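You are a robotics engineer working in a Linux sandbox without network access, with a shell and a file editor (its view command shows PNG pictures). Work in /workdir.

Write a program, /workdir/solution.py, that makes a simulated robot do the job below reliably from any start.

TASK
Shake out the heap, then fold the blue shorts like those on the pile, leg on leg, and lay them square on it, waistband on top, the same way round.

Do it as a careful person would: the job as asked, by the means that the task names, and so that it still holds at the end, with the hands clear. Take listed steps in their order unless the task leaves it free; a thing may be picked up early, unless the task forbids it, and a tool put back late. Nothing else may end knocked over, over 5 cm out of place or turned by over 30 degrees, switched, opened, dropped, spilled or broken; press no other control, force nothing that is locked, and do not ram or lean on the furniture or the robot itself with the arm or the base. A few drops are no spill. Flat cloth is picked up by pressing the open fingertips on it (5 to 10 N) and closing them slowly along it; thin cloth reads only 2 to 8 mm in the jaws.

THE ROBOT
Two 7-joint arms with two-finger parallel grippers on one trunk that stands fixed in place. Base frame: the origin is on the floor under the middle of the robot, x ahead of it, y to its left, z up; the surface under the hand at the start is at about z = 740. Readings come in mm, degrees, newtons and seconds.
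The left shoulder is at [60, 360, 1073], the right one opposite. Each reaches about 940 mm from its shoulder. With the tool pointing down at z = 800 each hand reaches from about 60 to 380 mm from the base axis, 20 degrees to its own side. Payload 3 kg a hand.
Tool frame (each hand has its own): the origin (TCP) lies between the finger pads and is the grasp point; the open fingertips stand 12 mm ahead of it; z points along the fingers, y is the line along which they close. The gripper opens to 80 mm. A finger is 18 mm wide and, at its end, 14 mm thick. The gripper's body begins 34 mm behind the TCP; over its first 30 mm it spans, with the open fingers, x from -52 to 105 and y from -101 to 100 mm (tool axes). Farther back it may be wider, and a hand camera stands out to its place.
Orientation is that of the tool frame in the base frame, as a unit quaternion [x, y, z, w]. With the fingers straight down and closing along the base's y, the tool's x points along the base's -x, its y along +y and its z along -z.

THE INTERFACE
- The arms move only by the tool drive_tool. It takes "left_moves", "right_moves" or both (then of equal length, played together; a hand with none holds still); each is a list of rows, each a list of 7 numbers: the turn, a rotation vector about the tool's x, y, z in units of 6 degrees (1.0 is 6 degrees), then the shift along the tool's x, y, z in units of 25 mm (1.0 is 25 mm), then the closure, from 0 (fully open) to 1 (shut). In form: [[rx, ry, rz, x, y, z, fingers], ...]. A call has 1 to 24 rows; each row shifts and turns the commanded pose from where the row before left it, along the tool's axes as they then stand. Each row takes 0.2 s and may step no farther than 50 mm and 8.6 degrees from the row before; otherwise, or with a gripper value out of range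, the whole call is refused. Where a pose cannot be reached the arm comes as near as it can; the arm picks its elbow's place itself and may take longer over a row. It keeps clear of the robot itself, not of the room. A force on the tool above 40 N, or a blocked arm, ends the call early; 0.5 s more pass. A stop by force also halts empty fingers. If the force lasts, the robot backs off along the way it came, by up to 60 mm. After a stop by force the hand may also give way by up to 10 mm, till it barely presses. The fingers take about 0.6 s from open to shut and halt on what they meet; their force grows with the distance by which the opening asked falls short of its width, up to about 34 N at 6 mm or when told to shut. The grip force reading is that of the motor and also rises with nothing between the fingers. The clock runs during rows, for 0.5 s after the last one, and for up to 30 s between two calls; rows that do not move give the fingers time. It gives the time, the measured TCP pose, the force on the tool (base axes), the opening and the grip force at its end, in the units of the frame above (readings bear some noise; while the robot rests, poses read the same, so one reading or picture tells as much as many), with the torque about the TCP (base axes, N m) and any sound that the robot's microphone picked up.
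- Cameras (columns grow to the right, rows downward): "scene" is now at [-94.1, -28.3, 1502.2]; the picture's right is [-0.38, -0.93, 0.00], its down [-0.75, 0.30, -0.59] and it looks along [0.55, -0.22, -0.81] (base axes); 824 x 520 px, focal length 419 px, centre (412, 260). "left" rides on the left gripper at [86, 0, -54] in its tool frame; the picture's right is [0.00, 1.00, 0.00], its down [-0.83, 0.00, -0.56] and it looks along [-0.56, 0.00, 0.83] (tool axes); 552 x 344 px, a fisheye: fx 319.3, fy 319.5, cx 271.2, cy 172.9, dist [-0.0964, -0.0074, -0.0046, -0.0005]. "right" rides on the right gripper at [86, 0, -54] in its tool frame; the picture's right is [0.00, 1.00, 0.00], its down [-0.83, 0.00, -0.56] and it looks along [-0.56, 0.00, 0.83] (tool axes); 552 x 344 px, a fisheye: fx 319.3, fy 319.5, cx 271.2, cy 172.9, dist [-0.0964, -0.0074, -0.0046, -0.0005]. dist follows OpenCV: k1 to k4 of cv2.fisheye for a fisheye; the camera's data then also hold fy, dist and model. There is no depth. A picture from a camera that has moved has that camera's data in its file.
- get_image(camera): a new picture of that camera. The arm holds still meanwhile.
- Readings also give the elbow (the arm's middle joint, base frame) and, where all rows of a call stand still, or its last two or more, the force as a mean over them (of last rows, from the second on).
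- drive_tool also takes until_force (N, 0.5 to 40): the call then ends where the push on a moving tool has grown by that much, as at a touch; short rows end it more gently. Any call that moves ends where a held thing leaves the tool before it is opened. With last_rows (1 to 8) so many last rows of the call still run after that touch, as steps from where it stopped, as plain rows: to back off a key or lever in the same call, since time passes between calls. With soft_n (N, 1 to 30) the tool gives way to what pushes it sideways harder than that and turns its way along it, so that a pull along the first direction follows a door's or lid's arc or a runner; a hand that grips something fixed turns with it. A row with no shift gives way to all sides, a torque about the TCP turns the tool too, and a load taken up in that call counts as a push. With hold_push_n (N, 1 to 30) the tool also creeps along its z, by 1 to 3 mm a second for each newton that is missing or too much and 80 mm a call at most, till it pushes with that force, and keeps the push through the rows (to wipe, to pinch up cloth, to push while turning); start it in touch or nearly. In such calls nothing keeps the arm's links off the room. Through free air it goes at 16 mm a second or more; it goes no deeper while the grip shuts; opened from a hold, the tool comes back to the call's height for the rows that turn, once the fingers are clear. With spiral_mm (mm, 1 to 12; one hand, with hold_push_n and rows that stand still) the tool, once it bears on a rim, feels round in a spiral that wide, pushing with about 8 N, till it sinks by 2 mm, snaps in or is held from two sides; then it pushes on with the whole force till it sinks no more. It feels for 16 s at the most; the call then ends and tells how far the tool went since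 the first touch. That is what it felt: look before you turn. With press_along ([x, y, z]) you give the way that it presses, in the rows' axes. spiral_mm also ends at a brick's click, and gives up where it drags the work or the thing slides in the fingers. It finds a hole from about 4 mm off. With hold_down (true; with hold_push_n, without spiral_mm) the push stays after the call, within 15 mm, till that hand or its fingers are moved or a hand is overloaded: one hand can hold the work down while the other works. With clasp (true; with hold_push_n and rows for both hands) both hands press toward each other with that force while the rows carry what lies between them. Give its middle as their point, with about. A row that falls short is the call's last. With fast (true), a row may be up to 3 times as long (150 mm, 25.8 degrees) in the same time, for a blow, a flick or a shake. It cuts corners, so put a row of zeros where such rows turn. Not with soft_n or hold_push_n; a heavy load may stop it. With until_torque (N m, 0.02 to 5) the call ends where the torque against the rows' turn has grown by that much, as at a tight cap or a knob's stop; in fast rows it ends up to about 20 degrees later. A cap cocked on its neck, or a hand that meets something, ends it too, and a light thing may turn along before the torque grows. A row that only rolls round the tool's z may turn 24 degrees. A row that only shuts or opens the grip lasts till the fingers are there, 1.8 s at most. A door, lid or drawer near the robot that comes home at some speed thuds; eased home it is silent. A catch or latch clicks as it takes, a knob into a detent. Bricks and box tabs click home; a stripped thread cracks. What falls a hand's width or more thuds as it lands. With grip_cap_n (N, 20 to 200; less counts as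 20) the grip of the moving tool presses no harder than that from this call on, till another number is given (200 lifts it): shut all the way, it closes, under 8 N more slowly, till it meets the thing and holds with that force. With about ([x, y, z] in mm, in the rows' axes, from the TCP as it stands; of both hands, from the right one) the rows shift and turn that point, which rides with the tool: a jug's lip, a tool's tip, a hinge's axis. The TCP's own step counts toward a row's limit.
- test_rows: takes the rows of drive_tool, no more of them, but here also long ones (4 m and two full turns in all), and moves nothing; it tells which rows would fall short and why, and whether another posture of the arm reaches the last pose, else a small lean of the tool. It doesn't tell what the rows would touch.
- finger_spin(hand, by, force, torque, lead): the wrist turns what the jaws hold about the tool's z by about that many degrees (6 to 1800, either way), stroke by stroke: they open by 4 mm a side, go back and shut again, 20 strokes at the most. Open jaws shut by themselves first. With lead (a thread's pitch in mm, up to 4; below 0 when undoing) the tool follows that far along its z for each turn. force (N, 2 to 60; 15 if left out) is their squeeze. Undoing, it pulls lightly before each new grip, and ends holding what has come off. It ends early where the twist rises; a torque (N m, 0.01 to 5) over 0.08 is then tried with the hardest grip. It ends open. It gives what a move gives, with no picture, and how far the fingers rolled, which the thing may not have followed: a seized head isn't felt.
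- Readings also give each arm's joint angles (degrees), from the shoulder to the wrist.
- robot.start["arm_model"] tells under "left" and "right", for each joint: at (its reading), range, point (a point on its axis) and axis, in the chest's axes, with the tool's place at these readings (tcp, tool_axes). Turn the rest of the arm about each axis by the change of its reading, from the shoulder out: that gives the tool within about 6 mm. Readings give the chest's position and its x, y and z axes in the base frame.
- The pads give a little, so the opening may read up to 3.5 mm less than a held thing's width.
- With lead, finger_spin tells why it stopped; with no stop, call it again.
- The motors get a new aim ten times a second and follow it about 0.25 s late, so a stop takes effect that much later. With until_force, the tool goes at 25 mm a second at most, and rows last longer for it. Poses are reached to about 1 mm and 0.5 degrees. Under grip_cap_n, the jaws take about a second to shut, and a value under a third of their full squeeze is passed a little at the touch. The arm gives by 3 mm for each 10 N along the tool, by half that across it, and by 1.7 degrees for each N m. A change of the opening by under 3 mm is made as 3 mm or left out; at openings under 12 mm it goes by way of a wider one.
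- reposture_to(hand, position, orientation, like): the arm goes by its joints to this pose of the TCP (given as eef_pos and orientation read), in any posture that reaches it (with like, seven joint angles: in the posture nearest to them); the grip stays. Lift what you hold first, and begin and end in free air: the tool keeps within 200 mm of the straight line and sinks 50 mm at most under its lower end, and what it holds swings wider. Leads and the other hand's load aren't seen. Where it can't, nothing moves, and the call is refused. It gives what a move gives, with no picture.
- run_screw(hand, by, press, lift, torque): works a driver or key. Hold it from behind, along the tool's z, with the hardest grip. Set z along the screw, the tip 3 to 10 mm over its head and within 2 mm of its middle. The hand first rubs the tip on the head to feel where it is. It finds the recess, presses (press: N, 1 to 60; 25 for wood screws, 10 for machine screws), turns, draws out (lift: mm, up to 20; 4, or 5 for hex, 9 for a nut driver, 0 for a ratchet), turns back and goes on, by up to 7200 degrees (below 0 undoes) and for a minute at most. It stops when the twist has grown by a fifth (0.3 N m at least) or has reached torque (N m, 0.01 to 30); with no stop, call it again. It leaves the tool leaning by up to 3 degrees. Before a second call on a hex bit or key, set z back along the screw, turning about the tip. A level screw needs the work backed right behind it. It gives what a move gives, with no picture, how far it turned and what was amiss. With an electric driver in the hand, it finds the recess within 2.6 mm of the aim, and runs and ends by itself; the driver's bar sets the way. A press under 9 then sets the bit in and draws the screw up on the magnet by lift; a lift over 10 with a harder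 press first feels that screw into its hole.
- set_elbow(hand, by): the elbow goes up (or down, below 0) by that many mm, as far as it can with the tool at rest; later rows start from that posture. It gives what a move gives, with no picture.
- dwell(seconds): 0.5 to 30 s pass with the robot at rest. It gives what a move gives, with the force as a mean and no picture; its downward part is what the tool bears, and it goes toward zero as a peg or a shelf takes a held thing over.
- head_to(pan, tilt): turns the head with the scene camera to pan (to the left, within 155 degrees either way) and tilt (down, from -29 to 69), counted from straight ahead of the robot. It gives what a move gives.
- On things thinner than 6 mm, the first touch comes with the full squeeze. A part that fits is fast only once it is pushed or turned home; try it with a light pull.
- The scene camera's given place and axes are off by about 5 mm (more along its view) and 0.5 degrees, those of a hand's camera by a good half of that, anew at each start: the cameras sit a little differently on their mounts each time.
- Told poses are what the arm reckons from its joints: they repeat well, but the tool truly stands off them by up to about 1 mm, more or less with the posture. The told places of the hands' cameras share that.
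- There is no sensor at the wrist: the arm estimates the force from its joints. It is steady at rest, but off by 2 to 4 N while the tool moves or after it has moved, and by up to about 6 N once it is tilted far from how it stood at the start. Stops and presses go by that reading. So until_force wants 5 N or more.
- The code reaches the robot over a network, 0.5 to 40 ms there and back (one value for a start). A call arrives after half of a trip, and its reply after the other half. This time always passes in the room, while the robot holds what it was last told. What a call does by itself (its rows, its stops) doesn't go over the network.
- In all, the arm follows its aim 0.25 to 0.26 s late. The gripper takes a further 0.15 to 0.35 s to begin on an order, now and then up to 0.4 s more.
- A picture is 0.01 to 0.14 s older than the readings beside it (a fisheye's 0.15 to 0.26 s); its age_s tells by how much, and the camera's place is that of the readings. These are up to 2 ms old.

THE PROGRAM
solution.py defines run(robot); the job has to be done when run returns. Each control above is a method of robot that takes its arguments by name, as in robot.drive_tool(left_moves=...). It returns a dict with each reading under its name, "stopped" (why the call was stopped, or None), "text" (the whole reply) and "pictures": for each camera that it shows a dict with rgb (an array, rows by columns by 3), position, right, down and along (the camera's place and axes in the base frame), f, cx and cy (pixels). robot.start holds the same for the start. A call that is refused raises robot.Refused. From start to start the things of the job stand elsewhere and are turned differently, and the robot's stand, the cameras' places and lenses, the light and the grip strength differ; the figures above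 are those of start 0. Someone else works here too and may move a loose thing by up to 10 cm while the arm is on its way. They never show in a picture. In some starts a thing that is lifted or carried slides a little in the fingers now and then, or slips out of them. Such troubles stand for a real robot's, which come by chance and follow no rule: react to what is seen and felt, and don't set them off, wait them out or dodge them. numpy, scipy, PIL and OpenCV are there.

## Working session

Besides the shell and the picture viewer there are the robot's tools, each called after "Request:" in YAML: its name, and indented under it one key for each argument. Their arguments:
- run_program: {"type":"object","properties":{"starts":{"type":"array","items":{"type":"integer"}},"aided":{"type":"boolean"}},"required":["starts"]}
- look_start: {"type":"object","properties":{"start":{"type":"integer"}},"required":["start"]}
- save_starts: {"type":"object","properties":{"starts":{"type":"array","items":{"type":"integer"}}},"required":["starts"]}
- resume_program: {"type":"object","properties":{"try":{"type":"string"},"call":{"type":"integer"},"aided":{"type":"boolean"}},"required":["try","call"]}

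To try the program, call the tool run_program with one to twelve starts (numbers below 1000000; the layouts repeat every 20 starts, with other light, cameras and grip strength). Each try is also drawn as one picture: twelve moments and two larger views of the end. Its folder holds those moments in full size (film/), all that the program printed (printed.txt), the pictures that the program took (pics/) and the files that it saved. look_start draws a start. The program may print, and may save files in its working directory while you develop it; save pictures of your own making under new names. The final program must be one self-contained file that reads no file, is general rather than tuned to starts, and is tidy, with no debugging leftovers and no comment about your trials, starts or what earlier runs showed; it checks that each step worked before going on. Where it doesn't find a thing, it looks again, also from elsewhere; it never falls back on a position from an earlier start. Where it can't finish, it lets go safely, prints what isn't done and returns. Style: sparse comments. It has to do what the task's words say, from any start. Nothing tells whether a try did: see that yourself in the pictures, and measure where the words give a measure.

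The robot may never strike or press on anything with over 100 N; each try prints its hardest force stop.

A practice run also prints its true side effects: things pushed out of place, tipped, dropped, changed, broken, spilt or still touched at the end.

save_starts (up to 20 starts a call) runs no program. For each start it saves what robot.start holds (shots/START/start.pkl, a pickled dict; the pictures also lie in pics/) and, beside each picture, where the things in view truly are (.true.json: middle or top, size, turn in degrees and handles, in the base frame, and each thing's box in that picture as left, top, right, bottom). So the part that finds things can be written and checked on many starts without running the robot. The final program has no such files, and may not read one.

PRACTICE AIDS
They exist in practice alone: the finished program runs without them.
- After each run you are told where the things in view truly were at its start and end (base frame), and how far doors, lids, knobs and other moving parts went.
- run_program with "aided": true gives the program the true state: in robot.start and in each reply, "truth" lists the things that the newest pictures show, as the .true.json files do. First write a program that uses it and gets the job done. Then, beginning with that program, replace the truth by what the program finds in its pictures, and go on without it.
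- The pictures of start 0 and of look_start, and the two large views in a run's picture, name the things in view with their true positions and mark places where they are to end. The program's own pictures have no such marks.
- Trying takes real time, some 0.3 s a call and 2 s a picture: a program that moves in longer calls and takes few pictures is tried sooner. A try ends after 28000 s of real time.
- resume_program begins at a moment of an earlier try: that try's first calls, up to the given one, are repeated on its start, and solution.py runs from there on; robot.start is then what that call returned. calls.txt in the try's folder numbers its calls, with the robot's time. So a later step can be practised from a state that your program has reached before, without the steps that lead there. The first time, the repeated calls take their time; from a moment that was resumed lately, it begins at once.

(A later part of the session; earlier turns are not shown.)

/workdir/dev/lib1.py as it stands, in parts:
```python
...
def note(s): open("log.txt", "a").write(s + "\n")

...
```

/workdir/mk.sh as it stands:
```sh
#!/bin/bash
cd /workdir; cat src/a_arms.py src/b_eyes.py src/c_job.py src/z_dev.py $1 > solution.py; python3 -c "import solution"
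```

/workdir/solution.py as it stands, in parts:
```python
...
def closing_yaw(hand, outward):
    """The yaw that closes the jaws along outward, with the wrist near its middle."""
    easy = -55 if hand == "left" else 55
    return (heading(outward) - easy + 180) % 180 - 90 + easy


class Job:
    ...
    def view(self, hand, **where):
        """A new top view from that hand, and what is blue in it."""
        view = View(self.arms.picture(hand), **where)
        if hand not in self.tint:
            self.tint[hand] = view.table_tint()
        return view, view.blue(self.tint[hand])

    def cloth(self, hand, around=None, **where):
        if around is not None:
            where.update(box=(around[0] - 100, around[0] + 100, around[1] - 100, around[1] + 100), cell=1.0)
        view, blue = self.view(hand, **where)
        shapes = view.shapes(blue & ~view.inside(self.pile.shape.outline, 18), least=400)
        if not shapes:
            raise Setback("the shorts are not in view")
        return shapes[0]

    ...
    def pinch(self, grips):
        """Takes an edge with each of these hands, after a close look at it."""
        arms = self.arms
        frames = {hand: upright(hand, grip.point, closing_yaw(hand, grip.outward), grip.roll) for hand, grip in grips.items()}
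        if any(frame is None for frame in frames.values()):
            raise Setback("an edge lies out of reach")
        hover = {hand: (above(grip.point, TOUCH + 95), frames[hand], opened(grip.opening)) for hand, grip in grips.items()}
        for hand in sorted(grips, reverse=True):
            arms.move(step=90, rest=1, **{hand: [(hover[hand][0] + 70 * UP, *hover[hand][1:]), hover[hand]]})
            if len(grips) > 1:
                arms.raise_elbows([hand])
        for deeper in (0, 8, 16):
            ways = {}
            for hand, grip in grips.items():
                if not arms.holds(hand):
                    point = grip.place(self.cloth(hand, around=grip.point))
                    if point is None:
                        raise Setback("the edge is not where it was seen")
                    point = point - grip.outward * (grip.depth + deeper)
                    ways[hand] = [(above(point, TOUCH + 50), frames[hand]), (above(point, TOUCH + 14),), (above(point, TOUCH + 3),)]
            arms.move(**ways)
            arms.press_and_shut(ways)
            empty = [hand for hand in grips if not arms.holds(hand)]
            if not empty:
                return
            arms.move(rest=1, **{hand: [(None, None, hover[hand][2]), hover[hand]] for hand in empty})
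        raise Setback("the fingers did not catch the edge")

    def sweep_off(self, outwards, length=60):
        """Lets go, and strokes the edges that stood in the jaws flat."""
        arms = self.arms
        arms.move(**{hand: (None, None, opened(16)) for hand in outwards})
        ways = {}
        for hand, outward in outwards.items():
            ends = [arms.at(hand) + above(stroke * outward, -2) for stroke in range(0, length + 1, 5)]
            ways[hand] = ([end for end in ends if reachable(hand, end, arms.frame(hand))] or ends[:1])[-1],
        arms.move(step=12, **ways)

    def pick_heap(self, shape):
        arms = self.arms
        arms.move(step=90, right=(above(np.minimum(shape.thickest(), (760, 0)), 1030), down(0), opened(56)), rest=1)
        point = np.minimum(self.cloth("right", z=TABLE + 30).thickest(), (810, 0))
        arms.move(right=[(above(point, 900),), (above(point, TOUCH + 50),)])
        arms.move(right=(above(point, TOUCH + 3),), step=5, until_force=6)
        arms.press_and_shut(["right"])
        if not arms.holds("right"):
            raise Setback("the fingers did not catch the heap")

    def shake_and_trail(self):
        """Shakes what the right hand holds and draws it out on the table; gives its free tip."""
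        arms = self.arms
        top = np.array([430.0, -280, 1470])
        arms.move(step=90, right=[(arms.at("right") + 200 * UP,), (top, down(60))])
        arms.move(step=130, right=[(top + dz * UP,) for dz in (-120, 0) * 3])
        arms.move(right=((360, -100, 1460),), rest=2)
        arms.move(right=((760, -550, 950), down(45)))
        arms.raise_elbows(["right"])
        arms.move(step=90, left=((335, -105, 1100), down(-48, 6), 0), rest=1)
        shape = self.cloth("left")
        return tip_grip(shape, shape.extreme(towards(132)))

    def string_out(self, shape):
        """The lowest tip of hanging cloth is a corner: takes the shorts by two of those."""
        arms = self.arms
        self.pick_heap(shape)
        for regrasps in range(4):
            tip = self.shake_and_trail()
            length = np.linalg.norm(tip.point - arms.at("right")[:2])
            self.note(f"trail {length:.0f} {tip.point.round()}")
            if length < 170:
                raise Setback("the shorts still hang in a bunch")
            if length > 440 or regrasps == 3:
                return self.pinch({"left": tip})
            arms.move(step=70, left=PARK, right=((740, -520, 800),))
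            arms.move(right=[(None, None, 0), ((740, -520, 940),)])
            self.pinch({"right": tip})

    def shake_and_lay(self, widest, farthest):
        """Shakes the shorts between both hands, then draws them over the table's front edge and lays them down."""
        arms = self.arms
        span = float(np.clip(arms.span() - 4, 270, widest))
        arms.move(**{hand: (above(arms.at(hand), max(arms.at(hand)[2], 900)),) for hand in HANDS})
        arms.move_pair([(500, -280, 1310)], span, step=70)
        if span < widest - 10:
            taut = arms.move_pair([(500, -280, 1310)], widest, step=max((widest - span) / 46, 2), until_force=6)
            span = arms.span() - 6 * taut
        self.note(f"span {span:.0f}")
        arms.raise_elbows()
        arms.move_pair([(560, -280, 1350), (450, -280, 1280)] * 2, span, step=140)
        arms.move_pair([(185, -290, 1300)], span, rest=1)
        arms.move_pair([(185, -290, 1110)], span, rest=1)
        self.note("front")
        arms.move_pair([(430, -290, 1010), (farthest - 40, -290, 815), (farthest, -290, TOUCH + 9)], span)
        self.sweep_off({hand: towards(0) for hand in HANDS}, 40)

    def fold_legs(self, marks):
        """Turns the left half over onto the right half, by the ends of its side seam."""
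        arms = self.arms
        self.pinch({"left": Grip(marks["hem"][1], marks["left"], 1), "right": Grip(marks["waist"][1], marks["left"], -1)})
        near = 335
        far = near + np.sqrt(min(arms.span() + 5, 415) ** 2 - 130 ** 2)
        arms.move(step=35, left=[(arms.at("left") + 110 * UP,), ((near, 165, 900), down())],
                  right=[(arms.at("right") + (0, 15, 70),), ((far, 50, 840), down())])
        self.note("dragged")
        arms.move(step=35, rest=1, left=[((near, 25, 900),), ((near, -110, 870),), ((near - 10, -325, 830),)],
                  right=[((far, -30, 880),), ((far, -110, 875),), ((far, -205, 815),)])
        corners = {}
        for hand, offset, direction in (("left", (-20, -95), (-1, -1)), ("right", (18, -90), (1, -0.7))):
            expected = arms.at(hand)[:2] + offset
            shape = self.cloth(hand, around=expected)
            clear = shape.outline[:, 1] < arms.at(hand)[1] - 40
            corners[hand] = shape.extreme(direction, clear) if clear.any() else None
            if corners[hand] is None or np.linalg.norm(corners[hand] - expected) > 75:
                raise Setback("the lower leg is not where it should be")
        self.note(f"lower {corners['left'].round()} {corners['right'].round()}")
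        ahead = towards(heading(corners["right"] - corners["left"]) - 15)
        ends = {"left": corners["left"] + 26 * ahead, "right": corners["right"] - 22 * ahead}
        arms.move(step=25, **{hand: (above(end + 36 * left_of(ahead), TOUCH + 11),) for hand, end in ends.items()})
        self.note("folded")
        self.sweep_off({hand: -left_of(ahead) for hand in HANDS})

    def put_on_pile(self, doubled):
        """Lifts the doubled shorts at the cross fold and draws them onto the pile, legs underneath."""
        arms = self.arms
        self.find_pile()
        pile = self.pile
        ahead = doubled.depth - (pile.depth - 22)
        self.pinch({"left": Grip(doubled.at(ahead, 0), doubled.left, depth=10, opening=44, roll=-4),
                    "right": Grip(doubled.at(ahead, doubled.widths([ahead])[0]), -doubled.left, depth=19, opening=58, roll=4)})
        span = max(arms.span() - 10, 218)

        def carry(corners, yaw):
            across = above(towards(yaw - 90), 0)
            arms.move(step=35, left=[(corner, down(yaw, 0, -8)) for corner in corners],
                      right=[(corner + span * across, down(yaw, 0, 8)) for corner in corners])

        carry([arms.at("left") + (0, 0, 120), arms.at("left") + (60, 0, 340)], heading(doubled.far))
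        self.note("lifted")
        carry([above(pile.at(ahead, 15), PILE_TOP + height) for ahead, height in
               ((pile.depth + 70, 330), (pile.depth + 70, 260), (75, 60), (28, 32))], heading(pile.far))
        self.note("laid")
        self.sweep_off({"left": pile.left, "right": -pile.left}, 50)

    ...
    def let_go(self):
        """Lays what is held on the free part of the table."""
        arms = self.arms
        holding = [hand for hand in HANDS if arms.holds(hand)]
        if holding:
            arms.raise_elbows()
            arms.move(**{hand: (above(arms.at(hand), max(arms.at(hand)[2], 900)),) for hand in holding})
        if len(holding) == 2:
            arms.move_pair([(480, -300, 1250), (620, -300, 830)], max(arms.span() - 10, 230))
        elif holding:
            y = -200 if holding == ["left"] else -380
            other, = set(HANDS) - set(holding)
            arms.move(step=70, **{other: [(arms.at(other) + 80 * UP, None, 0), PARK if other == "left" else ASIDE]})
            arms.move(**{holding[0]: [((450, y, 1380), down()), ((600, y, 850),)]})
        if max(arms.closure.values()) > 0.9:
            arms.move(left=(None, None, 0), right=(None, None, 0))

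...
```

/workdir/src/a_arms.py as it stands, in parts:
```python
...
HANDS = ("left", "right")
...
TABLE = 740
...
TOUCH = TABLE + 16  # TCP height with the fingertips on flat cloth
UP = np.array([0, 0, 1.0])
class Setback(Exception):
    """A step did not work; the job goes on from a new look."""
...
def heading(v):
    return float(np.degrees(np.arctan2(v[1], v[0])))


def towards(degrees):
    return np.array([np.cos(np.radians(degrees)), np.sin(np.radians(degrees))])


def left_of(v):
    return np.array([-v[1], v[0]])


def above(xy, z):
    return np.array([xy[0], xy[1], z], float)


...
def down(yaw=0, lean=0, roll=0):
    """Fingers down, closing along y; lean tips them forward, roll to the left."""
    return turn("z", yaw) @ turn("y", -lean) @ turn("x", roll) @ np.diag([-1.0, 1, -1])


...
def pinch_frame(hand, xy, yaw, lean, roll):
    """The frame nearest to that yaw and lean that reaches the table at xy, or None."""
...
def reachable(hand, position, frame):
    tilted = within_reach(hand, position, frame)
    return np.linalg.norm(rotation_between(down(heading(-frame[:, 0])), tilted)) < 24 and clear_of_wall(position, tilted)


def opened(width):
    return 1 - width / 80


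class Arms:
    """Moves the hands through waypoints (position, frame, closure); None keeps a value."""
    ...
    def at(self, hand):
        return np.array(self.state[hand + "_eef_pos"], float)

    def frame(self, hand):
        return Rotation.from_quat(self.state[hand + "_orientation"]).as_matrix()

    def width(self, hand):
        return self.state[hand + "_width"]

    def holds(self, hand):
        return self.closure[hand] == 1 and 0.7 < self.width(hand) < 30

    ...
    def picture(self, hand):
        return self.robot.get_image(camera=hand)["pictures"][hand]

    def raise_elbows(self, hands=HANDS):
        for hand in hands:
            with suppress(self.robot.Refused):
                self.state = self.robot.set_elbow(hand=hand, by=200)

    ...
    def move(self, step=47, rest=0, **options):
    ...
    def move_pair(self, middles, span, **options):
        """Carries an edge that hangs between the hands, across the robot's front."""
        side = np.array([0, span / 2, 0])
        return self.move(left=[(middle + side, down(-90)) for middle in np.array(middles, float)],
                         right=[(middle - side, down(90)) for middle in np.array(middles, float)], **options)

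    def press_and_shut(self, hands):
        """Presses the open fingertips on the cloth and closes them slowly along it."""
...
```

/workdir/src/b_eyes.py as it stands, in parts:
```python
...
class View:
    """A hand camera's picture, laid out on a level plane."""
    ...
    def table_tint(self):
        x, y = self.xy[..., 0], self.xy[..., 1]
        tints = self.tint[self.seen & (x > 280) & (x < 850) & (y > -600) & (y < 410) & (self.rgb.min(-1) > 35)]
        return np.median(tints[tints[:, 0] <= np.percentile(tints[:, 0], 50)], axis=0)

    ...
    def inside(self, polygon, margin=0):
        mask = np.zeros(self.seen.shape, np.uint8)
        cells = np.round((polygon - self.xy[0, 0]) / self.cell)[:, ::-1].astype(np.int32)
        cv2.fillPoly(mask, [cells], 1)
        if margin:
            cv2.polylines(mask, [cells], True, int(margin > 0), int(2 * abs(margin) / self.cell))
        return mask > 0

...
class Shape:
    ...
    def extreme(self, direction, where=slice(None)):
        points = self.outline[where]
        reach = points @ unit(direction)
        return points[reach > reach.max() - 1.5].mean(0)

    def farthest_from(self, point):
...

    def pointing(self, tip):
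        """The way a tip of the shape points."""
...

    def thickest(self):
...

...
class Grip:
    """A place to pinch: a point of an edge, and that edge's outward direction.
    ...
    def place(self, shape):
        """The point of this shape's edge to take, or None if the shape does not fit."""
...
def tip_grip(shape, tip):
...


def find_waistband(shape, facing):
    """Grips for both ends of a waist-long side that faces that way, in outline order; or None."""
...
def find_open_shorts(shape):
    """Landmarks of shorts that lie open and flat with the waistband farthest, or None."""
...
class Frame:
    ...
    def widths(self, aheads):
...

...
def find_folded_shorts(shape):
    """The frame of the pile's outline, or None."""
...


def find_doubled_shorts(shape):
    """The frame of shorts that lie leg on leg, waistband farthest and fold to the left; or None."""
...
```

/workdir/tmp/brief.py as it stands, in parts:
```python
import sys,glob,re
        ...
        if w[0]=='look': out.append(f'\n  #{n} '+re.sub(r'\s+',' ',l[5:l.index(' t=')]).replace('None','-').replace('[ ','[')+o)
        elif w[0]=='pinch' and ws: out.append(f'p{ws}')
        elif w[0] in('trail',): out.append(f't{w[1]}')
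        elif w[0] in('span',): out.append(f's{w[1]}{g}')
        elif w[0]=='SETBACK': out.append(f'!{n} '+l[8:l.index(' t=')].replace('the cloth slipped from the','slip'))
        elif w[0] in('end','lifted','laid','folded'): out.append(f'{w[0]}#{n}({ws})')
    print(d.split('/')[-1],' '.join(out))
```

```bash
cd /workdir/src && python3 - <<'E'
import json,glob
for s in range(0,20,2):
    f=glob.glob(f'/workdir/shots/{s}/pics/*scene*.true.json')
    t=json.load(open(f[0])); t=t if isinstance(t,list) else t.get('things',t)
    print(s,[(x.get('size')) for x in t if 'shorts' in x['name']],end='; ')
E
cat > c_job.py <<'E'


LOOK = ((320, -300, 1250), down(0, -2), 0)
ASIDE = ((420, -620, 1100), down(0), 0)
PARK = ((390, 230, 1130), down(0, -4), 0)
PILE_TOP = TABLE + 32
TIME_LIMIT = 2000


def closing_yaw(hand, outward):
    """The yaw that closes the jaws along outward, with the wrist near its middle."""
    easy = -55 if hand == "left" else 55
    return (heading(outward) - easy + 180) % 180 - 90 + easy


class Job:
    def __init__(self, robot):
        self.arms = Arms(robot)
        self.tint = {}
        self.pile = None
        self.setbacks = 0

    def view(self, hand, **where):
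        """A new top view from that hand, and what is blue in it."""
        view = View(self.arms.picture(hand), **where)
        if hand not in self.tint:
            self.tint[hand] = view.table_tint()
        return view, view.blue(self.tint[hand])

    def beside_pile(self, hand, **where):
        view, blue = self.view(hand, **where)
        return view.shapes(blue & ~view.inside(self.pile.shape.outline, 18), least=400)

    def cloth(self, hand, around=None, **where):
        if around is not None:
            where.update(box=(around[0] - 100, around[0] + 100, around[1] - 100, around[1] + 100), cell=1.0)
        shapes = self.beside_pile(hand, **where)
        if not shapes:
            raise Setback("the shorts are not in view")
        return shapes[0]

    def stand_back(self):
        arms = self.arms
        lift = {hand: above(arms.at(hand), max(arms.at(hand)[2], 880)) for hand in HANDS}
        arms.move(step=90, rest=1, left=[(lift["left"],), PARK], right=[(lift["right"],), (lift["right"] + 60 * UP,), LOOK])
        arms.raise_elbows()

    def find_pile(self):
        for shift in ((0, 0, 0), (0, 90, 70), (-40, -90, 110)):
            if any(shift):
                self.arms.move(left=(np.add(PARK[0], shift),), rest=1)
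            view, blue = self.view("left", z=PILE_TOP - 2, cell=1.5)
            shapes = sorted(view.shapes(blue, least=50000), key=lambda shape: -shape.middle[1])
            pile = find_folded_shorts(shapes[0]) if shapes else None
            if pile:
                self.pile = pile
                return self.note(f"pile {pile.corner.round()} {heading(pile.far):.1f} {pile.depth:.0f} {pile.width:.0f}")
        raise Setback("the pile is not in view")

    def pinch(self, grips):
        """Takes an edge with each of these hands, after a close look at it."""
        arms = self.arms
        frames = {hand: pinch_frame(hand, grip.point, closing_yaw(hand, grip.outward), grip.lean, grip.roll)
                  for hand, grip in grips.items()}
        if any(frame is None for frame in frames.values()):
            raise Setback("an edge lies out of reach")
        hover = {hand: (above(grip.point, TOUCH + 95), frames[hand], opened(grip.opening)) for hand, grip in grips.items()}
        for hand in sorted(grips, reverse=True):
            arms.move(step=90, rest=1, **{hand: [(hover[hand][0] + 70 * UP, *hover[hand][1:]), hover[hand]]})
            if len(grips) > 1:
                arms.raise_elbows([hand])
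        empty = list(grips)
        for deeper in (0, 8, 16):
            ways = {}
            for hand in empty:
                grip = grips[hand]
                point = grip.place(self.cloth(hand, around=grip.point))
                if point is None:
                    raise Setback("the edge is not where it was seen")
                point = point - grip.outward * (grip.depth + deeper)
                ways[hand] = [(above(point, TOUCH + 50), frames[hand]), (above(point, TOUCH + 14),), (above(point, TOUCH + 3),)]
            arms.move(**ways)
            arms.press_and_shut(ways)
            with suppress(Setback):
                arms.move(step=12, rest=1, **{hand: (arms.at(hand) + 24 * UP,) for hand in ways})
            self.note("tug")
            empty = [hand for hand in grips if not arms.holds(hand) or arms.width(hand) < 1.4]
            if not empty:
                return
            arms.move(rest=1, **{hand: [(None, None, hover[hand][2]), hover[hand]] for hand in empty})
        raise Setback("the fingers did not catch the edge")

    def sweep_off(self, outwards, length=60):
        """Lets go, and strokes the edges that stood in the jaws flat."""
        arms = self.arms
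        arms.move(**{hand: (None, None, opened(16)) for hand in outwards})
        ways = {}
        for hand, outward in outwards.items():
            ends = [arms.at(hand) + above(stroke * outward, -2) for stroke in range(0, length + 1, 5)]
            ways[hand] = ([end for end in ends if reachable(hand, end, arms.frame(hand))] or ends[:1])[-1],
        arms.move(step=12, **ways)

    def grab(self, hand, point):
        """Feels its way down onto crumpled cloth and takes a fold of it."""
        arms = self.arms
        arms.move(step=70, **{hand: [(above(point, 1000), down(0), opened(56)), (above(point, 900),)]})
        arms.move(**{hand: (above(point, TOUCH + 70),)})
        arms.move(step=5, until_force=6, **{hand: (above(point, TOUCH + 3),)})
        arms.press_and_shut([hand])
        if not arms.holds(hand):
            raise Setback("the fingers did not catch the heap")

    def pick_heap(self, shape):
        self.arms.move(step=90, right=(above(np.minimum(shape.thickest(), (760, 0)), 1030), down(0)), rest=1)
        shape = self.cloth("right", z=TABLE + 30)
        point = shape.thickest()
        if self.setbacks % 2:
            tip = shape.farthest_from(point)
            point = tip - 35 * shape.pointing(tip)
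        self.grab("right", np.clip(point, (290, -640), (810, 0)))

    def shake_and_trail(self):
        """Shakes what the right hand holds and draws it out on the table; gives its free tip."""
        arms = self.arms
        top = np.array([430.0, -280, 1470])
        arms.move(step=70, right=[(arms.at("right") + 200 * UP,), (top, down(60))])
        arms.move(step=130, right=[(top + dz * UP,) for dz in (-120, 0) * 3])
        arms.move(right=((360, -100, 1460),), rest=2)
        arms.move(right=((760, -550, 950), down(45)))
        arms.raise_elbows(["right"])
        arms.move(step=90, left=((335, -105, 1100), down(-48, 6), 0), rest=1)
        shape = self.cloth("left")
        return tip_grip(shape, shape.extreme(towards(132)))

    def string_out(self, shape):
        """The lowest tip of hanging cloth is a corner: takes the shorts by two of those."""
        arms = self.arms
        self.pick_heap(shape)
        for regrasps in range(4):
            tip = self.shake_and_trail()
            length = np.linalg.norm(tip.point - arms.at("right")[:2])
            self.note(f"trail {length:.0f} {tip.point.round()}")
            if length < 170:
                raise Setback("the shorts still hang in a bunch")
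            if length > 440 or regrasps == 3:
                return self.pinch({"left": tip})
            arms.move(step=70, left=PARK, right=((740, -520, 800),))
            arms.move(right=[(None, None, 0), ((740, -520, 940),)])
            self.pinch({"right": tip})

    def shake_and_lay(self, widest, farthest):
        """Shakes the shorts between both hands, then draws them over the table's front edge and lays them down."""
        arms = self.arms
        span = float(np.clip(arms.span() - 25, 260, widest - 30))
        arms.move(**{hand: (above(arms.at(hand), max(arms.at(hand)[2], 900)),) for hand in HANDS})
        arms.move_pair([(500, -280, 1310)], span, step=70)
        taut = arms.move_pair([(500, -280, 1310)], widest, step=max((widest - span) / 46, 2), until_force=6)
        span = arms.span() - 6 * taut
        self.note(f"span {span:.0f}")
        arms.raise_elbows()
        arms.move_pair([(560, -280, 1350), (450, -280, 1280)] * 2, span, step=140)
        arms.move_pair([(185, -290, 1300)], span, rest=1)
        arms.move_pair([(185, -290, 1110)], span, rest=1)
        arms.move_pair([(430, -290, 1010), (farthest - 40, -290, 815), (farthest, -290, TOUCH + 9)], span)
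        self.sweep_off({hand: towards(0) for hand in HANDS}, 40)

    def fold_legs(self, marks):
        """Turns the left half over onto the right half, by the ends of its side seam."""
        arms = self.arms
        self.pinch({"left": Grip(marks["hem"][1], marks["left"], 1), "right": Grip(marks["waist"][1], marks["left"], -1)})
        near = 335
        far = near + np.sqrt(min(arms.span() + 5, 415) ** 2 - 130 ** 2)
        arms.move(step=35, left=[(arms.at("left") + 90 * UP,), ((near, 165, 900), down())],
                  right=[(arms.at("right") + (0, 15, 50),), ((far, 50, 840), down())])
        arms.move(step=35, rest=1, left=[((near, 25, 900),), ((near, -110, 870),), ((near - 10, -325, 830),)],
                  right=[((far, -30, 880),), ((far, -110, 875),), ((far, -205, 815),)])
        corners = {}
        for hand, offset, direction in (("left", (-20, -95), (-1, -1)), ("right", (18, -90), (1, -0.7))):
            expected = arms.at(hand)[:2] + offset
            shape = self.cloth(hand, around=expected)
            clear = shape.outline[:, 1] < arms.at(hand)[1] - 40
            corners[hand] = shape.extreme(direction, clear) if clear.any() else None
            if corners[hand] is None or np.linalg.norm(corners[hand] - expected) > 75:
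                raise Setback("the lower leg is not where it should be")
        self.note(f"lower {corners['left'].round()} {corners['right'].round()}")
        ahead = towards(heading(corners["right"] - corners["left"]) - 15)
        ends = {"left": corners["left"] + 26 * ahead + 34 * left_of(ahead),
                "right": corners["right"] - 25 * ahead + 30 * left_of(ahead)}
        arms.move(step=25, **{hand: (above(end, TOUCH + 11),) for hand, end in ends.items()})
        self.note("folded")
        self.sweep_off({hand: -left_of(ahead) for hand in HANDS})

    def put_on_pile(self, doubled):
        """Lifts the doubled shorts at the cross fold and draws them onto the pile, legs underneath."""
        arms = self.arms
        self.find_pile()
        pile = self.pile
        ahead = doubled.depth - (pile.depth - 22)
        self.pinch({"left": Grip(doubled.at(ahead, 0), doubled.left, depth=10, opening=44, roll=-4),
                    "right": Grip(doubled.at(ahead, doubled.widths([ahead])[0]), -doubled.left, depth=19, opening=58, roll=4)})
        span = max(arms.span() - 3, 218)

        def carry(corners, yaw):
            across = above(towards(yaw - 90), 0)
            arms.move(step=35, left=[(corner, down(yaw, 0, -8)) for corner in corners],
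                      right=[(corner + span * across, down(yaw, 0, 8)) for corner in corners])

        carry([arms.at("left") + (0, 0, 100), arms.at("left") + (60, 0, 315)], heading(doubled.far))
        self.note("lifted")
        carry([above(pile.at(ahead, 24), PILE_TOP + height) for ahead, height in
               ((pile.depth + 70, 330), (pile.depth + 70, 260), (82, 60), (38, 28))], heading(pile.far))
        self.note("laid")
        # The left hand keeps the shorts in place while the right one strokes its edge out.
        self.sweep_off({"right": -pile.left}, 65)
        arms.move(right=(arms.at("right") + 100 * UP,), left=(None, None, opened(20)))
        arms.move(step=7, left=[(arms.at("left") + above(14 * pile.left, 0),), (arms.at("left") + above(20 * pile.left, 35),)])

    def lies_neatly(self):
        pile = self.pile
        self.arms.move(step=70, left=(above(pile.at(145, 145), 1135), down(heading(pile.far), -26)), rest=1)
        view, blue = self.view("left", z=PILE_TOP + 14, cell=1.5, box=(225, 880, -300, 520))
        shapes = view.shapes(blue, least=50000)
        if not shapes:
            return False
        ahead, across = ((shapes[0].outline - pile.corner) @ way for way in (pile.far, -pile.left))
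        beyond = np.array([-ahead.min(), ahead.max() - pile.depth, -across.min(), across.max() - pile.width])
        self.note(f"end {beyond.round()}")
        return np.all(beyond < (25, 35, 25, 35))

    def let_go(self):
        """Lays what is held on the free part of the table."""
        arms = self.arms
        holding = [hand for hand in HANDS if arms.holds(hand)]
        if holding:
            arms.raise_elbows()
            arms.move(**{hand: (above(arms.at(hand), max(arms.at(hand)[2], 900)),) for hand in holding})
        if len(holding) == 2:
            arms.move_pair([(480, -300, 1250), (620, -300, 830)], max(arms.span() - 10, 230))
        elif holding:
            y = -220 if holding == ["left"] else -380
            other, = set(HANDS) - set(holding)
            arms.move(step=70, **{other: [(arms.at(other) + 80 * UP, None, 0), PARK if other == "left" else ASIDE]})
            arms.move(**{holding[0]: [((450, y, 1380), down()), ((600, y, 850),)]})
        if max(arms.closure.values()) > 0.9:
            arms.move(left=(None, None, 0), right=(None, None, 0))

    def step(self, done):
        """Does what the shorts need next, and tells how they were left."""
        if self.pile is None:
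            self.find_pile()
        shapes = self.beside_pile("right")
        if done == "pile" or not shapes or shapes[0].area < 15000 or shapes[0].thickest()[1] > -20:
            shapes = self.beside_pile("left")
            aside = done != "pile" and shapes and shapes[0].area > 15000
            self.grab("left", shapes[0].thickest() if aside else self.pile.at(130, 100))
            return "fetched"
        shape = shapes[0]
        marks, doubled = find_open_shorts(shape), find_doubled_shorts(shape)
        band = find_waistband(shape, towards(180)) if shape.area > 120000 else None
        self.note(f"look {done} {shape.area / 1000:.0f} {marks['sizes'].round().astype(int) if marks and done == 'waist' else ''} {doubled.sizes.round().astype(int) if done == 'legs' else ''}")
        if done in ("legs", "setback") and doubled.ok:
            self.put_on_pile(doubled)
            return "pile"
        if done in ("waist", "setback") and marks and marks["flat"]:
            self.fold_legs(marks)
            return "legs"
        if done == "waist":
            self.pinch({hand: tip_grip(shape, shape.extreme(towards(way))) for hand, way in zip(HANDS, (130, -130))})
            self.shake_and_lay(540, 755)
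            return "hems"
        if done in ("tips", "hems", "setback") and band:
            self.pinch(dict(zip(HANDS, band)))
            self.shake_and_lay(385, 730)
            return "waist"
        if done == "tips":
            tip = shape.extreme(towards(180))
            tips = sorted((tip, shape.farthest_from(tip)), key=lambda point: -point[1])
            self.pinch({hand: tip_grip(shape, point) for hand, point in zip(HANDS, tips)})
            self.shake_and_lay(540, 755)
            return "hems"
        self.string_out(shape)
        self.shake_and_lay(540, 755)
        return "tips"

    def work(self):
        done = "heap"
        for _ in range(50):
            try:
                self.let_go()
                self.stand_back()
                if done == "pile" and self.lies_neatly():
                    return True
                if self.arms.state["clock"] > TIME_LIMIT:
                    break
                done = self.step(done)
            except Setback as setback:
                print(f"Trying again: {setback}.")
                self.setbacks += 1
                done = "heap" if done in ("heap", "setback") else "setback"
        with suppress(Setback):
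            self.let_go()
            self.stand_back()
        return False


def run(robot):
    if not Job(robot).work():
        print("Not done: the shorts do not lie neatly folded on the pile.")
E
echo 'TIME_LIMIT = 420' > ../dev/lim.py; cd ..; ./mk.sh dev/lim.py
```

```text
0 [None, [317.0, 278.0, 16.0], [317.0, 278.0, 16.0]]; 2 [None, [317.0, 278.0, 16.0], [317.0, 278.0, 16.0]]; 4 [None, [317.0, 278.0, 16.0], [317.0, 278.0, 16.0]]; 6 [None, [317.0, 278.0, 16.0], [317.0, 278.0, 16.0]]; 8 [None, [317.0, 278.0, 16.0], [317.0, 278.0, 16.0]]; 10 [None, [317.0, 278.0, 16.0], [317.0, 278.0, 16.0]]; 12 [None, [317.0, 278.0, 16.0], [317.0, 278.0, 16.0]]; 14 [None, [317.0, 278.0, 16.0], [317.0, 278.0, 16.0]]; 16 [None, [317.0, 278.0, 16.0], [317.0, 278.0, 16.0]]; 18 [None, [317.0, 278.0, 16.0], [317.0, 278.0, 16.0]]; 
```

```bash
cd /workdir; sed -i 's/doubled.depth - (pile.depth - 22)/doubled.depth - (pile.depth - 25)/' src/c_job.py; echo 'TIME_LIMIT = 340' > dev/lim.py; ./mk.sh dev/lim.py
```

```text
(no output)
```

Request:
run_program:
  starts: [6,8,9,11,12,15,16,17,18,19,24,27]
  aided: true

```text
start 6: the program ran to its end; ended at 352 s after 189 calls; force stops 1, the hardest at 40 N; side effects: none; picture: runs/023_start6/film.png
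truly, at the start (base frame, mm): blue work shorts middle [444.0, -144.0, 773.0], its own corners (two of the hem, then the upper outer ends) [[398.0, -134.0, 741.0], [407.0, -263.0, 741.0], [512.0, -262.0, 745.0], [537.0, -114.0, 742.0]], the middle of its top edge [464.0, -220.0, 741.0], 18% lying open; folded work shorts middle [499.0, 172.0, 764.0], turned -100.0 degrees; folded work shorts middle [492.0, 178.0, 748.0], turned -101.0 degrees
truly, at the end (base frame, mm): blue work shorts middle [550.0, -280.0, 748.0], its own corners (two of the hem, then the upper outer ends) [[767.0, -589.0, 761.0], [716.0, 4.0, 743.0], [347.0, -84.0, 750.0], [331.0, -453.0, 752.0]], the middle of its top edge [336.0, -271.0, 743.0], 72% lying open; folded work shorts middle [499.0, 172.0, 764.0], turned -100.0 degrees; folded work shorts middle [492.0, 178.0, 748.0], turned -101.0 degrees
Not done: the shorts do not lie neatly folded on the pile.

start 8: the program ran to its end; ended at 232 s after 129 calls; force stops 0; side effects: none; picture: runs/023_start8/film.png
truly, at the start (base frame, mm): blue work shorts middle [456.0, -185.0, 773.0], its own corners (two of the hem, then the upper outer ends) [[502.0, -196.0, 741.0], [493.0, -67.0, 741.0], [388.0, -67.0, 745.0], [363.0, -216.0, 742.0]], the middle of its top edge [436.0, -110.0, 741.0], 18% lying open; folded work shorts middle [554.0, 175.0, 764.0], turned -92.0 degrees; folded work shorts middle [544.0, 172.0, 748.0], turned -93.0 degrees
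truly, at the end (base frame, mm): blue work shorts middle [560.0, 195.0, 783.0], its own corners (two of the hem, then the upper outer ends) [[633.0, 22.0, 744.0], [652.0, 61.0, 756.0], [699.0, 170.0, 794.0], [680.0, 117.0, 785.0]], the middle of its top edge [688.0, 306.0, 773.0], 30% lying open; folded work shorts middle [554.0, 175.0, 764.0], turned -92.0 degrees; folded work shorts middle [544.0, 172.0, 748.0], turned -93.0 degrees

start 9: the program ran to its end; ended at 259 s after 139 calls; force stops 0; side effects: none; picture: runs/023_start9/film.png
truly, at the start (base frame, mm): blue work shorts middle [456.0, -185.0, 773.0], its own corners (two of the hem, then the upper outer ends) [[502.0, -196.0, 741.0], [493.0, -67.0, 741.0], [388.0, -67.0, 745.0], [363.0, -216.0, 742.0]], the middle of its top edge [436.0, -110.0, 741.0], 18% lying open; folded work shorts middle [567.0, 196.0, 764.0], turned -81.0 degrees; folded work shorts middle [559.0, 197.0, 748.0], turned -82.0 degrees
truly, at the end (base frame, mm): blue work shorts middle [556.0, 206.0, 781.0], its own corners (two of the hem, then the upper outer ends) [[618.0, 54.0, 773.0], [649.0, 39.0, 761.0], [723.0, 159.0, 778.0], [712.0, 210.0, 794.0]], the middle of its top edge [689.0, 350.0, 773.0], 33% lying open; folded work shorts middle [567.0, 196.0, 764.0], turned -81.0 degrees; folded work shorts middle [559.0, 197.0, 748.0], turned -82.0 degrees

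start 11: the program ran to its end; ended at 222 s after 125 calls; force stops 0; side effects: none; picture: runs/023_start11/film.png
truly, at the start (base frame, mm): blue work shorts middle [463.0, -174.0, 774.0], its own corners (two of the hem, then the upper outer ends) [[484.0, -218.0, 741.0], [495.0, -105.0, 741.0], [501.0, -96.0, 766.0], [502.0, -213.0, 762.0]], the middle of its top edge [462.0, -90.0, 784.0], 18% lying open; folded work shorts middle [462.0, 190.0, 764.0], turned -85.0 degrees; folded work shorts middle [453.0, 189.0, 748.0], turned -86.0 degrees
truly, at the end (base frame, mm): blue work shorts middle [442.0, 211.0, 782.0], its own corners (two of the hem, then the upper outer ends) [[512.0, 31.0, 767.0], [492.0, 62.0, 779.0], [603.0, 204.0, 788.0], [595.0, 166.0, 790.0]], the middle of its top edge [577.0, 351.0, 777.0], 32% lying open; folded work shorts middle [462.0, 190.0, 764.0], turned -85.0 degrees; folded work shorts middle [453.0, 189.0, 748.0], turned -86.0 degrees

start 12: the program ran to its end; ended at 215 s after 127 calls; force stops 0; side effects: none; picture: runs/023_start12/film.png
truly, at the start (base frame, mm): blue work shorts middle [463.0, -174.0, 774.0], its own corners (two of the hem, then the upper outer ends) [[484.0, -218.0, 741.0], [495.0, -105.0, 741.0], [501.0, -96.0, 766.0], [502.0, -213.0, 762.0]], the middle of its top edge [462.0, -90.0, 784.0], 18% lying open; folded work shorts middle [537.0, 194.0, 764.0], turned -76.0 degrees; folded work shorts middle [528.0, 199.0, 748.0], turned -77.0 degrees
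truly, at the end (base frame, mm): blue work shorts middle [533.0, 219.0, 783.0], its own corners (two of the hem, then the upper outer ends) [[655.0, 66.0, 776.0], [653.0, 105.0, 774.0], [688.0, 240.0, 783.0], [673.0, 190.0, 786.0]], the middle of its top edge [629.0, 371.0, 773.0], 31% lying open; folded work shorts middle [537.0, 194.0, 764.0], turned -76.0 degrees; folded work shorts middle [528.0, 199.0, 748.0], turned -77.0 degrees

start 15: the program ran to its end; ended at 358 s after 195 calls; force stops 0; side effects: none; picture: runs/023_start15/film.png
truly, at the start (base frame, mm): blue work shorts middle [463.0, -174.0, 774.0], its own corners (two of the hem, then the upper outer ends) [[484.0, -218.0, 741.0], [495.0, -106.0, 741.0], [501.0, -96.0, 766.0], [501.0, -213.0, 762.0]], the middle of its top edge [462.0, -91.0, 784.0], 18% lying open; folded work shorts middle [518.0, 186.0, 764.0], turned -100.0 degrees; folded work shorts middle [511.0, 192.0, 748.0], turned -102.0 degrees
truly, at the end (base frame, mm): blue work shorts middle [534.0, -290.0, 746.0], its own corners (two of the hem, then the upper outer ends) [[767.0, -6.0, 764.0], [766.0, -570.0, 755.0], [308.0, -486.0, 747.0], [313.0, -103.0, 750.0]], the middle of its top edge [307.0, -294.0, 742.0], 78% lying open; folded work shorts middle [518.0, 186.0, 764.0], turned -100.0 degrees; folded work shorts middle [511.0, 192.0, 748.0], turned -102.0 degrees
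Not done: the shorts do not lie neatly folded on the pile.

start 16: the program ran to its end; ended at 210 s after 125 calls; force stops 0; side effects: none; picture: runs/023_start16/film.png
truly, at the start (base frame, mm): blue work shorts middle [456.0, -185.0, 773.0], its own corners (two of the hem, then the upper outer ends) [[502.0, -196.0, 741.0], [493.0, -67.0, 741.0], [388.0, -67.0, 745.0], [363.0, -216.0, 742.0]], the middle of its top edge [436.0, -110.0, 741.0], 18% lying open; folded work shorts middle [501.0, 239.0, 764.0], turned -88.0 degrees; folded work shorts middle [492.0, 235.0, 748.0], turned -90.0 degrees
truly, at the end (base frame, mm): blue work shorts middle [504.0, 252.0, 783.0], its own corners (two of the hem, then the upper outer ends) [[562.0, 74.0, 746.0], [588.0, 120.0, 768.0], [656.0, 241.0, 794.0], [643.0, 190.0, 777.0]], the middle of its top edge [627.0, 374.0, 774.0], 31% lying open; folded work shorts middle [501.0, 239.0, 764.0], turned -88.0 degrees; folded work shorts middle [492.0, 235.0, 748.0], turned -90.0 degrees

start 17: the program ran to its end; ended at 234 s after 126 calls; force stops 0; side effects: none; picture: runs/023_start17/film.png
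truly, at the start (base frame, mm): blue work shorts middle [463.0, -174.0, 774.0], its own corners (two of the hem, then the upper outer ends) [[484.0, -218.0, 741.0], [495.0, -105.0, 741.0], [501.0, -96.0, 766.0], [502.0, -213.0, 762.0]], the middle of its top edge [462.0, -90.0, 784.0], 18% lying open; folded work shorts middle [498.0, 180.0, 764.0], turned -89.0 degrees; folded work shorts middle [488.0, 176.0, 748.0], turned -91.0 degrees
truly, at the end (base frame, mm): blue work shorts middle [498.0, 190.0, 783.0], its own corners (two of the hem, then the upper outer ends) [[559.0, 28.0, 761.0], [571.0, 12.0, 753.0], [630.0, 130.0, 778.0], [639.0, 165.0, 795.0]], the middle of its top edge [625.0, 316.0, 775.0], 30% lying open; folded work shorts middle [498.0, 180.0, 764.0], turned -89.0 degrees; folded work shorts middle [488.0, 176.0, 748.0], turned -91.0 degrees

start 18: the program ran to its end; ended at 386 s after 202 calls; force stops 0; side effects: none; picture: runs/023_start18/film.png
truly, at the start (base frame, mm): blue work shorts middle [437.0, -156.0, 774.0], its own corners (two of the hem, then the upper outer ends) [[416.0, -112.0, 741.0], [405.0, -224.0, 741.0], [399.0, -234.0, 766.0], [399.0, -117.0, 762.0]], the middle of its top edge [438.0, -239.0, 784.0], 18% lying open; folded work shorts middle [559.0, 146.0, 764.0], turned -98.0 degrees; folded work shorts middle [550.0, 151.0, 748.0], turned -99.0 degrees
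truly, at the end (base frame, mm): blue work shorts middle [576.0, -317.0, 748.0], its own corners (two of the hem, then the upper outer ends) [[773.0, -6.0, 774.0], [662.0, -496.0, 741.0], [426.0, -549.0, 753.0], [344.0, -186.0, 754.0]], the middle of its top edge [382.0, -365.0, 742.0], 67% lying open; folded work shorts middle [559.0, 146.0, 764.0], turned -98.0 degrees; folded work shorts middle [550.0, 151.0, 748.0], turned -99.0 degrees
Trying again: the cloth slipped from the left hand.
Trying again: the left hand fell short.
Trying again: the left hand fell short.
Not done: the shorts do not lie neatly folded on the pile.

start 19: the program ran to its end; ended at 290 s after 150 calls; force stops 0; side effects: none; picture: runs/023_start19/film.png
truly, at the start (base frame, mm): blue work shorts middle [456.0, -185.0, 773.0], its own corners (two of the hem, then the upper outer ends) [[502.0, -196.0, 741.0], [493.0, -67.0, 741.0], [388.0, -67.0, 745.0], [363.0, -216.0, 742.0]], the middle of its top edge [436.0, -110.0, 741.0], 18% lying open; folded work shorts middle [551.0, 195.0, 764.0], turned -90.0 degrees; folded work shorts middle [540.0, 190.0, 748.0], turned -92.0 degrees
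truly, at the end (base frame, mm): blue work shorts middle [547.0, 205.0, 783.0], its own corners (two of the hem, then the upper outer ends) [[588.0, 17.0, 775.0], [582.0, 55.0, 775.0], [702.0, 169.0, 792.0], [695.0, 134.0, 772.0]], the middle of its top edge [695.0, 319.0, 773.0], 31% lying open; folded work shorts middle [551.0, 195.0, 764.0], turned -90.0 degrees; folded work shorts middle [540.0, 190.0, 748.0], turned -92.0 degrees

start 24: the program ran to its end; ended at 354 s after 199 calls; force stops 0; side effects: none; picture: runs/023_start24/film.png
truly, at the start (base frame, mm): blue work shorts middle [456.0, -185.0, 773.0], its own corners (two of the hem, then the upper outer ends) [[502.0, -196.0, 741.0], [493.0, -67.0, 741.0], [388.0, -67.0, 745.0], [363.0, -216.0, 742.0]], the middle of its top edge [436.0, -110.0, 741.0], 18% lying open; folded work shorts middle [499.0, 202.0, 764.0], turned -79.0 degrees; folded work shorts middle [492.0, 204.0, 748.0], turned -80.0 degrees
truly, at the end (base frame, mm): blue work shorts middle [499.0, 221.0, 782.0], its own corners (two of the hem, then the upper outer ends) [[597.0, 57.0, 769.0], [562.0, 74.0, 773.0], [663.0, 219.0, 783.0], [657.0, 207.0, 782.0]], the middle of its top edge [617.0, 378.0, 788.0], 32% lying open; folded work shorts middle [499.0, 202.0, 764.0], turned -79.0 degrees; folded work shorts middle [492.0, 204.0, 748.0], turned -80.0 degrees

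start 27: the program ran to its end; ended at 242 s after 139 calls; force stops 0; side effects: none; picture: runs/023_start27/film.png
truly, at the start (base frame, mm): blue work shorts middle [437.0, -156.0, 774.0], its own corners (two of the hem, then the upper outer ends) [[416.0, -112.0, 741.0], [405.0, -224.0, 741.0], [399.0, -234.0, 766.0], [399.0, -117.0, 762.0]], the middle of its top edge [438.0, -239.0, 784.0], 18% lying open; folded work shorts middle [492.0, 219.0, 764.0], turned -98.0 degrees; folded work shorts middle [483.0, 224.0, 748.0], turned -100.0 degrees
truly, at the end (base frame, mm): blue work shorts middle [486.0, 241.0, 783.0], its own corners (two of the hem, then the upper outer ends) [[525.0, 78.0, 773.0], [539.0, 55.0, 766.0], [620.0, 154.0, 782.0], [632.0, 200.0, 788.0]], the middle of its top edge [628.0, 335.0, 776.0], 31% lying open; folded work shorts middle [492.0, 219.0, 764.0], turned -98.0 degrees; folded work shorts middle [483.0, 224.0, 748.0], turned -100.0 degrees
```

```bash
cd /workdir/tmp; python3 - <<'E'
s=open('brief.py').read()
s=s.replace("elif w[0]=='pinch' and ws: out.append(f'p{ws}')","elif w[0]=='pinch' and ws: out.append(f'p{ws}')\n        elif w[0]=='tug' and out[-1][0]=='p' and any(abs(float(a)-float(b))>1.5 for a,b in zip(ws.split('/'),out[-1][1:].split('/'))): out[-1]+='>'+ws\n        elif w[0]=='end': out.append(f'END#{n} '+re.sub(r'[\\s.]+',' ',l[4:l.index(' t=')])+re.search(r' top\\d+|$',l)[0])")
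s=s.replace("elif w[0] in('end','lifted','laid','folded')","elif w[0] in('laid',)")
open('brief.py','w').write(s)
E
python3 brief.py 023; python3 ends2.py 023
```

```text
023_start6 
  #5 heap 47 .18 p8.3 t431 p2.8 t557 p2.7 p2.7 p3.1/2.8 s540 L=h1+31 R=h0+21 
  #56 tips 186 .73 p3.4/6.9>3.2/1.7 s327 L=w1+33 R=w0+21 
  #81 waist 218 [375 290 -10 218 488 318 206 189 493 343 242 190] .87 p2.2/4.8>2.2/2.9 
  #102 legs 114 [465 114 216 227 250 270 13].45 p4.3 t313 p2.0 t444 p2.0 p4.3/2.0 s539 L=h1+37 R=w0+59 
  #153 tips 149 .58 p2.7/0.0 p2.5 p2.5 p2.5 p2.5/2.0 s539 L=h1+71 R=h0+5
023_start8 
  #5 heap 45 .18 p6.1 t243 p3.7 t472 p3.4 p3.4 p3.7/3.4 s540 L=h1+2 R=h0+30 
  #56 tips 167 .66 p2.0/4.8>2.0/2.7 s332 L=w1+18 R=w0+18 
  #82 waist 230 [374 291 0 230 487 349 241 185 482 344 239 188] .93 p7.8/8.5>3.1/8.2 
  #104 legs 124 [466 124 200 254 286 326 2].5 p17.7 p10.9/10.2>5.4/10.2 laid#120(4.1/3.4) END#129 [-6 19 2 14 ] top809
023_start9 
  #5 heap 45 .18 p4.2 t261 p2.6 t401 p3.6 t597 p3.2 p3.6/3.2 s540 L=h0+79 R=h1+20 
  #70 tips 175 .7 p8.2/2.7 s358 L=w0+16 R=w1+17 
  #95 waist 232 [369 289 3 232 478 335 240 179 476 351 247 190] .94 p2.7/3.7 
  #116 legs 125 [465 125 198 255 283 329 4].51 p8.7/6.5>3.7/4.2 laid#130(3.7/4.2) END#139 [-4 23 -4 17 ] top806
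023_start11 
  #5 heap 49 .18 p7.2 t270 p3.6 t572 p3.3 p3.9/3.3 s539 L=h1+2 R=h0+30 
  #55 tips 184 .74 p2.7/3.3 s344 L=w1+18 R=w0+30 
  #80 waist 223 [362 282 -12 223 479 342 244 181 481 329 237 186] .92 p2.1/3.6 
  #102 legs 123 [466 123 189 246 277 321 2].5 p9.3/6.9 laid#116(8.1/3.6) END#125 [ 5 14 7 24 ] top810
023_start12 
  #5 heap 49 .18 p4.1 t241 p1.9 t584 p2.2 p2.2 p3.1/2.2 s539 L=h1+7 R=h0+37 
  #57 tips 186 .75 p2.2/2.6 s336 L=w1+22 R=w0+20 
  #82 waist 222 [358 285 -10 222 481 341 242 184 474 334 238 185] .92 p8.6/3.8 
  #104 legs 119 [460 119 191 247 279 327 4].49 p5.8/2.9 laid#118(5.5/2.6) END#127 [-5 24 7 9 ] top809
023_start15 
  #5 heap 49 .18 p3.9 t285 p3.4 t598 p3.1 p3.4/3.1 s540 L=h0+4 R=h1+13 
  #56 tips 195 .79 p2.3/1.6 s329 L=w0+14 R=w1+22 
  #81 waist 235 [373 292 -6 235 483 342 247 185 476 349 249 188] .96 p3.4/3.1 
  #102 legs 122 [469 122 191 259 287 335 7].5 p4.9 t192 p3.9 t370 p2.1 t569 p2.1 p3.4/2.1 s539 L=h0+1 R=w1+15 
  #168 tips 142 .57 p3.6/3.9 s540 L=h0+12 R=h1+9
023_start16 
  #5 heap 45 .18 p4.2 t245 p2.4 t456 p2.0 p2.8/2.0 s540 L=h1+25 R=h0+140 
  #55 tips 132 .52 p2.0/2.0 s338 L=w1+20 R=w0+17 
  #80 waist 230 [367 287 -1 230 491 354 247 190 482 348 253 186] .93 p2.2/7.7 
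  #102 legs 126 [466 126 202 263 294 334 2].5 p8.0/6.7>4.3/2.8 laid#116(4.2/2.7) END#125 [-5 27 -1 18 ] top806
023_start17 
  #5 heap 49 .18 p8.4 t293 p2.5 t530 p2.5 p2.5 p2.8/2.5 s540 L=h0+15 R=h1+93 
  #56 tips 177 .7 p2.2/3.1 s336 L=w0+14 R=w1+19 
  #81 waist 233 [371 291 -3 233 485 342 251 182 481 352 246 188] .95 p8.7/3.4 
  #103 legs 123 [475 123 191 245 279 331 3].49 p9.9/8.4>9.3/6.2 laid#117(4.0/6.2) END#126 [-5 15 -6 21 ] top810
023_start18 
  #5 heap 48 .18 p10.5 t250 p2.4 t402 p5.9 t484 p4.9 p4.5/4.9 s540 L=h0+36 R=w1+84 
  #70 tips 135 .53 p2.8/9.8 s384 L=w0+38 R=h1+21 
  #95 waist 127 .53 p3.5/3.1 s538 L=h0+15 R=h1+252 !113 slip left hand goal [185 -21 1110] [185 -559 1110] 
  #123 setback 57 .22 p2.1 t483 p1.8 p3.5/1.8 s539 L=h0+10 R=w1+189 !151 the left hand fell short goal [185 -21 1110] [185 -559 1110] !155 the left hand fell short goal [620 -35 830] [620 -565 830] 
  #164 heap 92 .36 p2.8 t595 p2.4 p2.4 p3.1/2.8 s540 L=h0+7 R=h1+137
023_start19 
  #5 heap 45 .18 p6.2 t227 p3.1 t572 p3.1 p3.1 p3.4/3.1 s538 L=w1+15 R=h0+22 
  #56 tips 144 .57 p2.9/3.9 s539 L=h1+12 R=h0+32 
  #81 hems 176 .71 p3.4/3.4>3.1/1.8 s327 L=w1+24 R=w0+15 
  #106 waist 228 [371 290 -6 228 493 350 245 184 478 345 243 190] .92 p2.6/3.4 
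  #127 legs 120 [467 120 194 246 276 326 5].48 p10.4/7.3>7.8/5.5 laid#141(7.8/5.5) END#150 [-6 28 -3 28 ] top804
023_start24 
  #5 heap 42 .18 p3.9 t249 p4.4 t446 p4.1 p3.9/4.1 s540 L=w1+10 R=h0+45 
  #55 tips 130 .55 p3.7/2.2 s540 L=h1+10 R=h0+64 
  #80 hems 167 .7 p3.2/2.0 s326 L=w1+12 R=w0+24 
  #105 waist 194 [355 275 -8 194 451 261 136 177 470 332 226 183] .84 p4.8/3.9>3.1/3.6 s540 L=h1+103 R=h0+6 
  #130 hems 196 .83 p3.2/2.6 s343 L=w1+21 R=w0+24 
  #155 waist 217 [357 274 -1 217 452 337 238 180 472 338 234 186] .93 p2.4/4.2 
  #176 legs 114 [453 114 182 239 272 319 2].49 p7.7/7.0>3.6/3.7 laid#190(3.4/3.7) END#199 [-4 30 -1 13 ] top805
023_start27 
  #5 heap 48 .18 p9.4 t248 p2.6 t406 p3.8 t537 p3.6 p2.6/3.6 s539 L=h0+68 R=h1+39 
  #70 tips 161 .65 p2.1/2.1 s346 L=w0+15 R=w1+19 
  #95 waist 226 [370 287 -8 226 477 335 240 179 473 334 237 186] .94 p2.6/3.9 
  #116 legs 119 [461 119 197 249 275 323 3].49 p6.5/9.1 laid#130(4.9/8.1) END#139 [-4 11 7 6 ] top811
```

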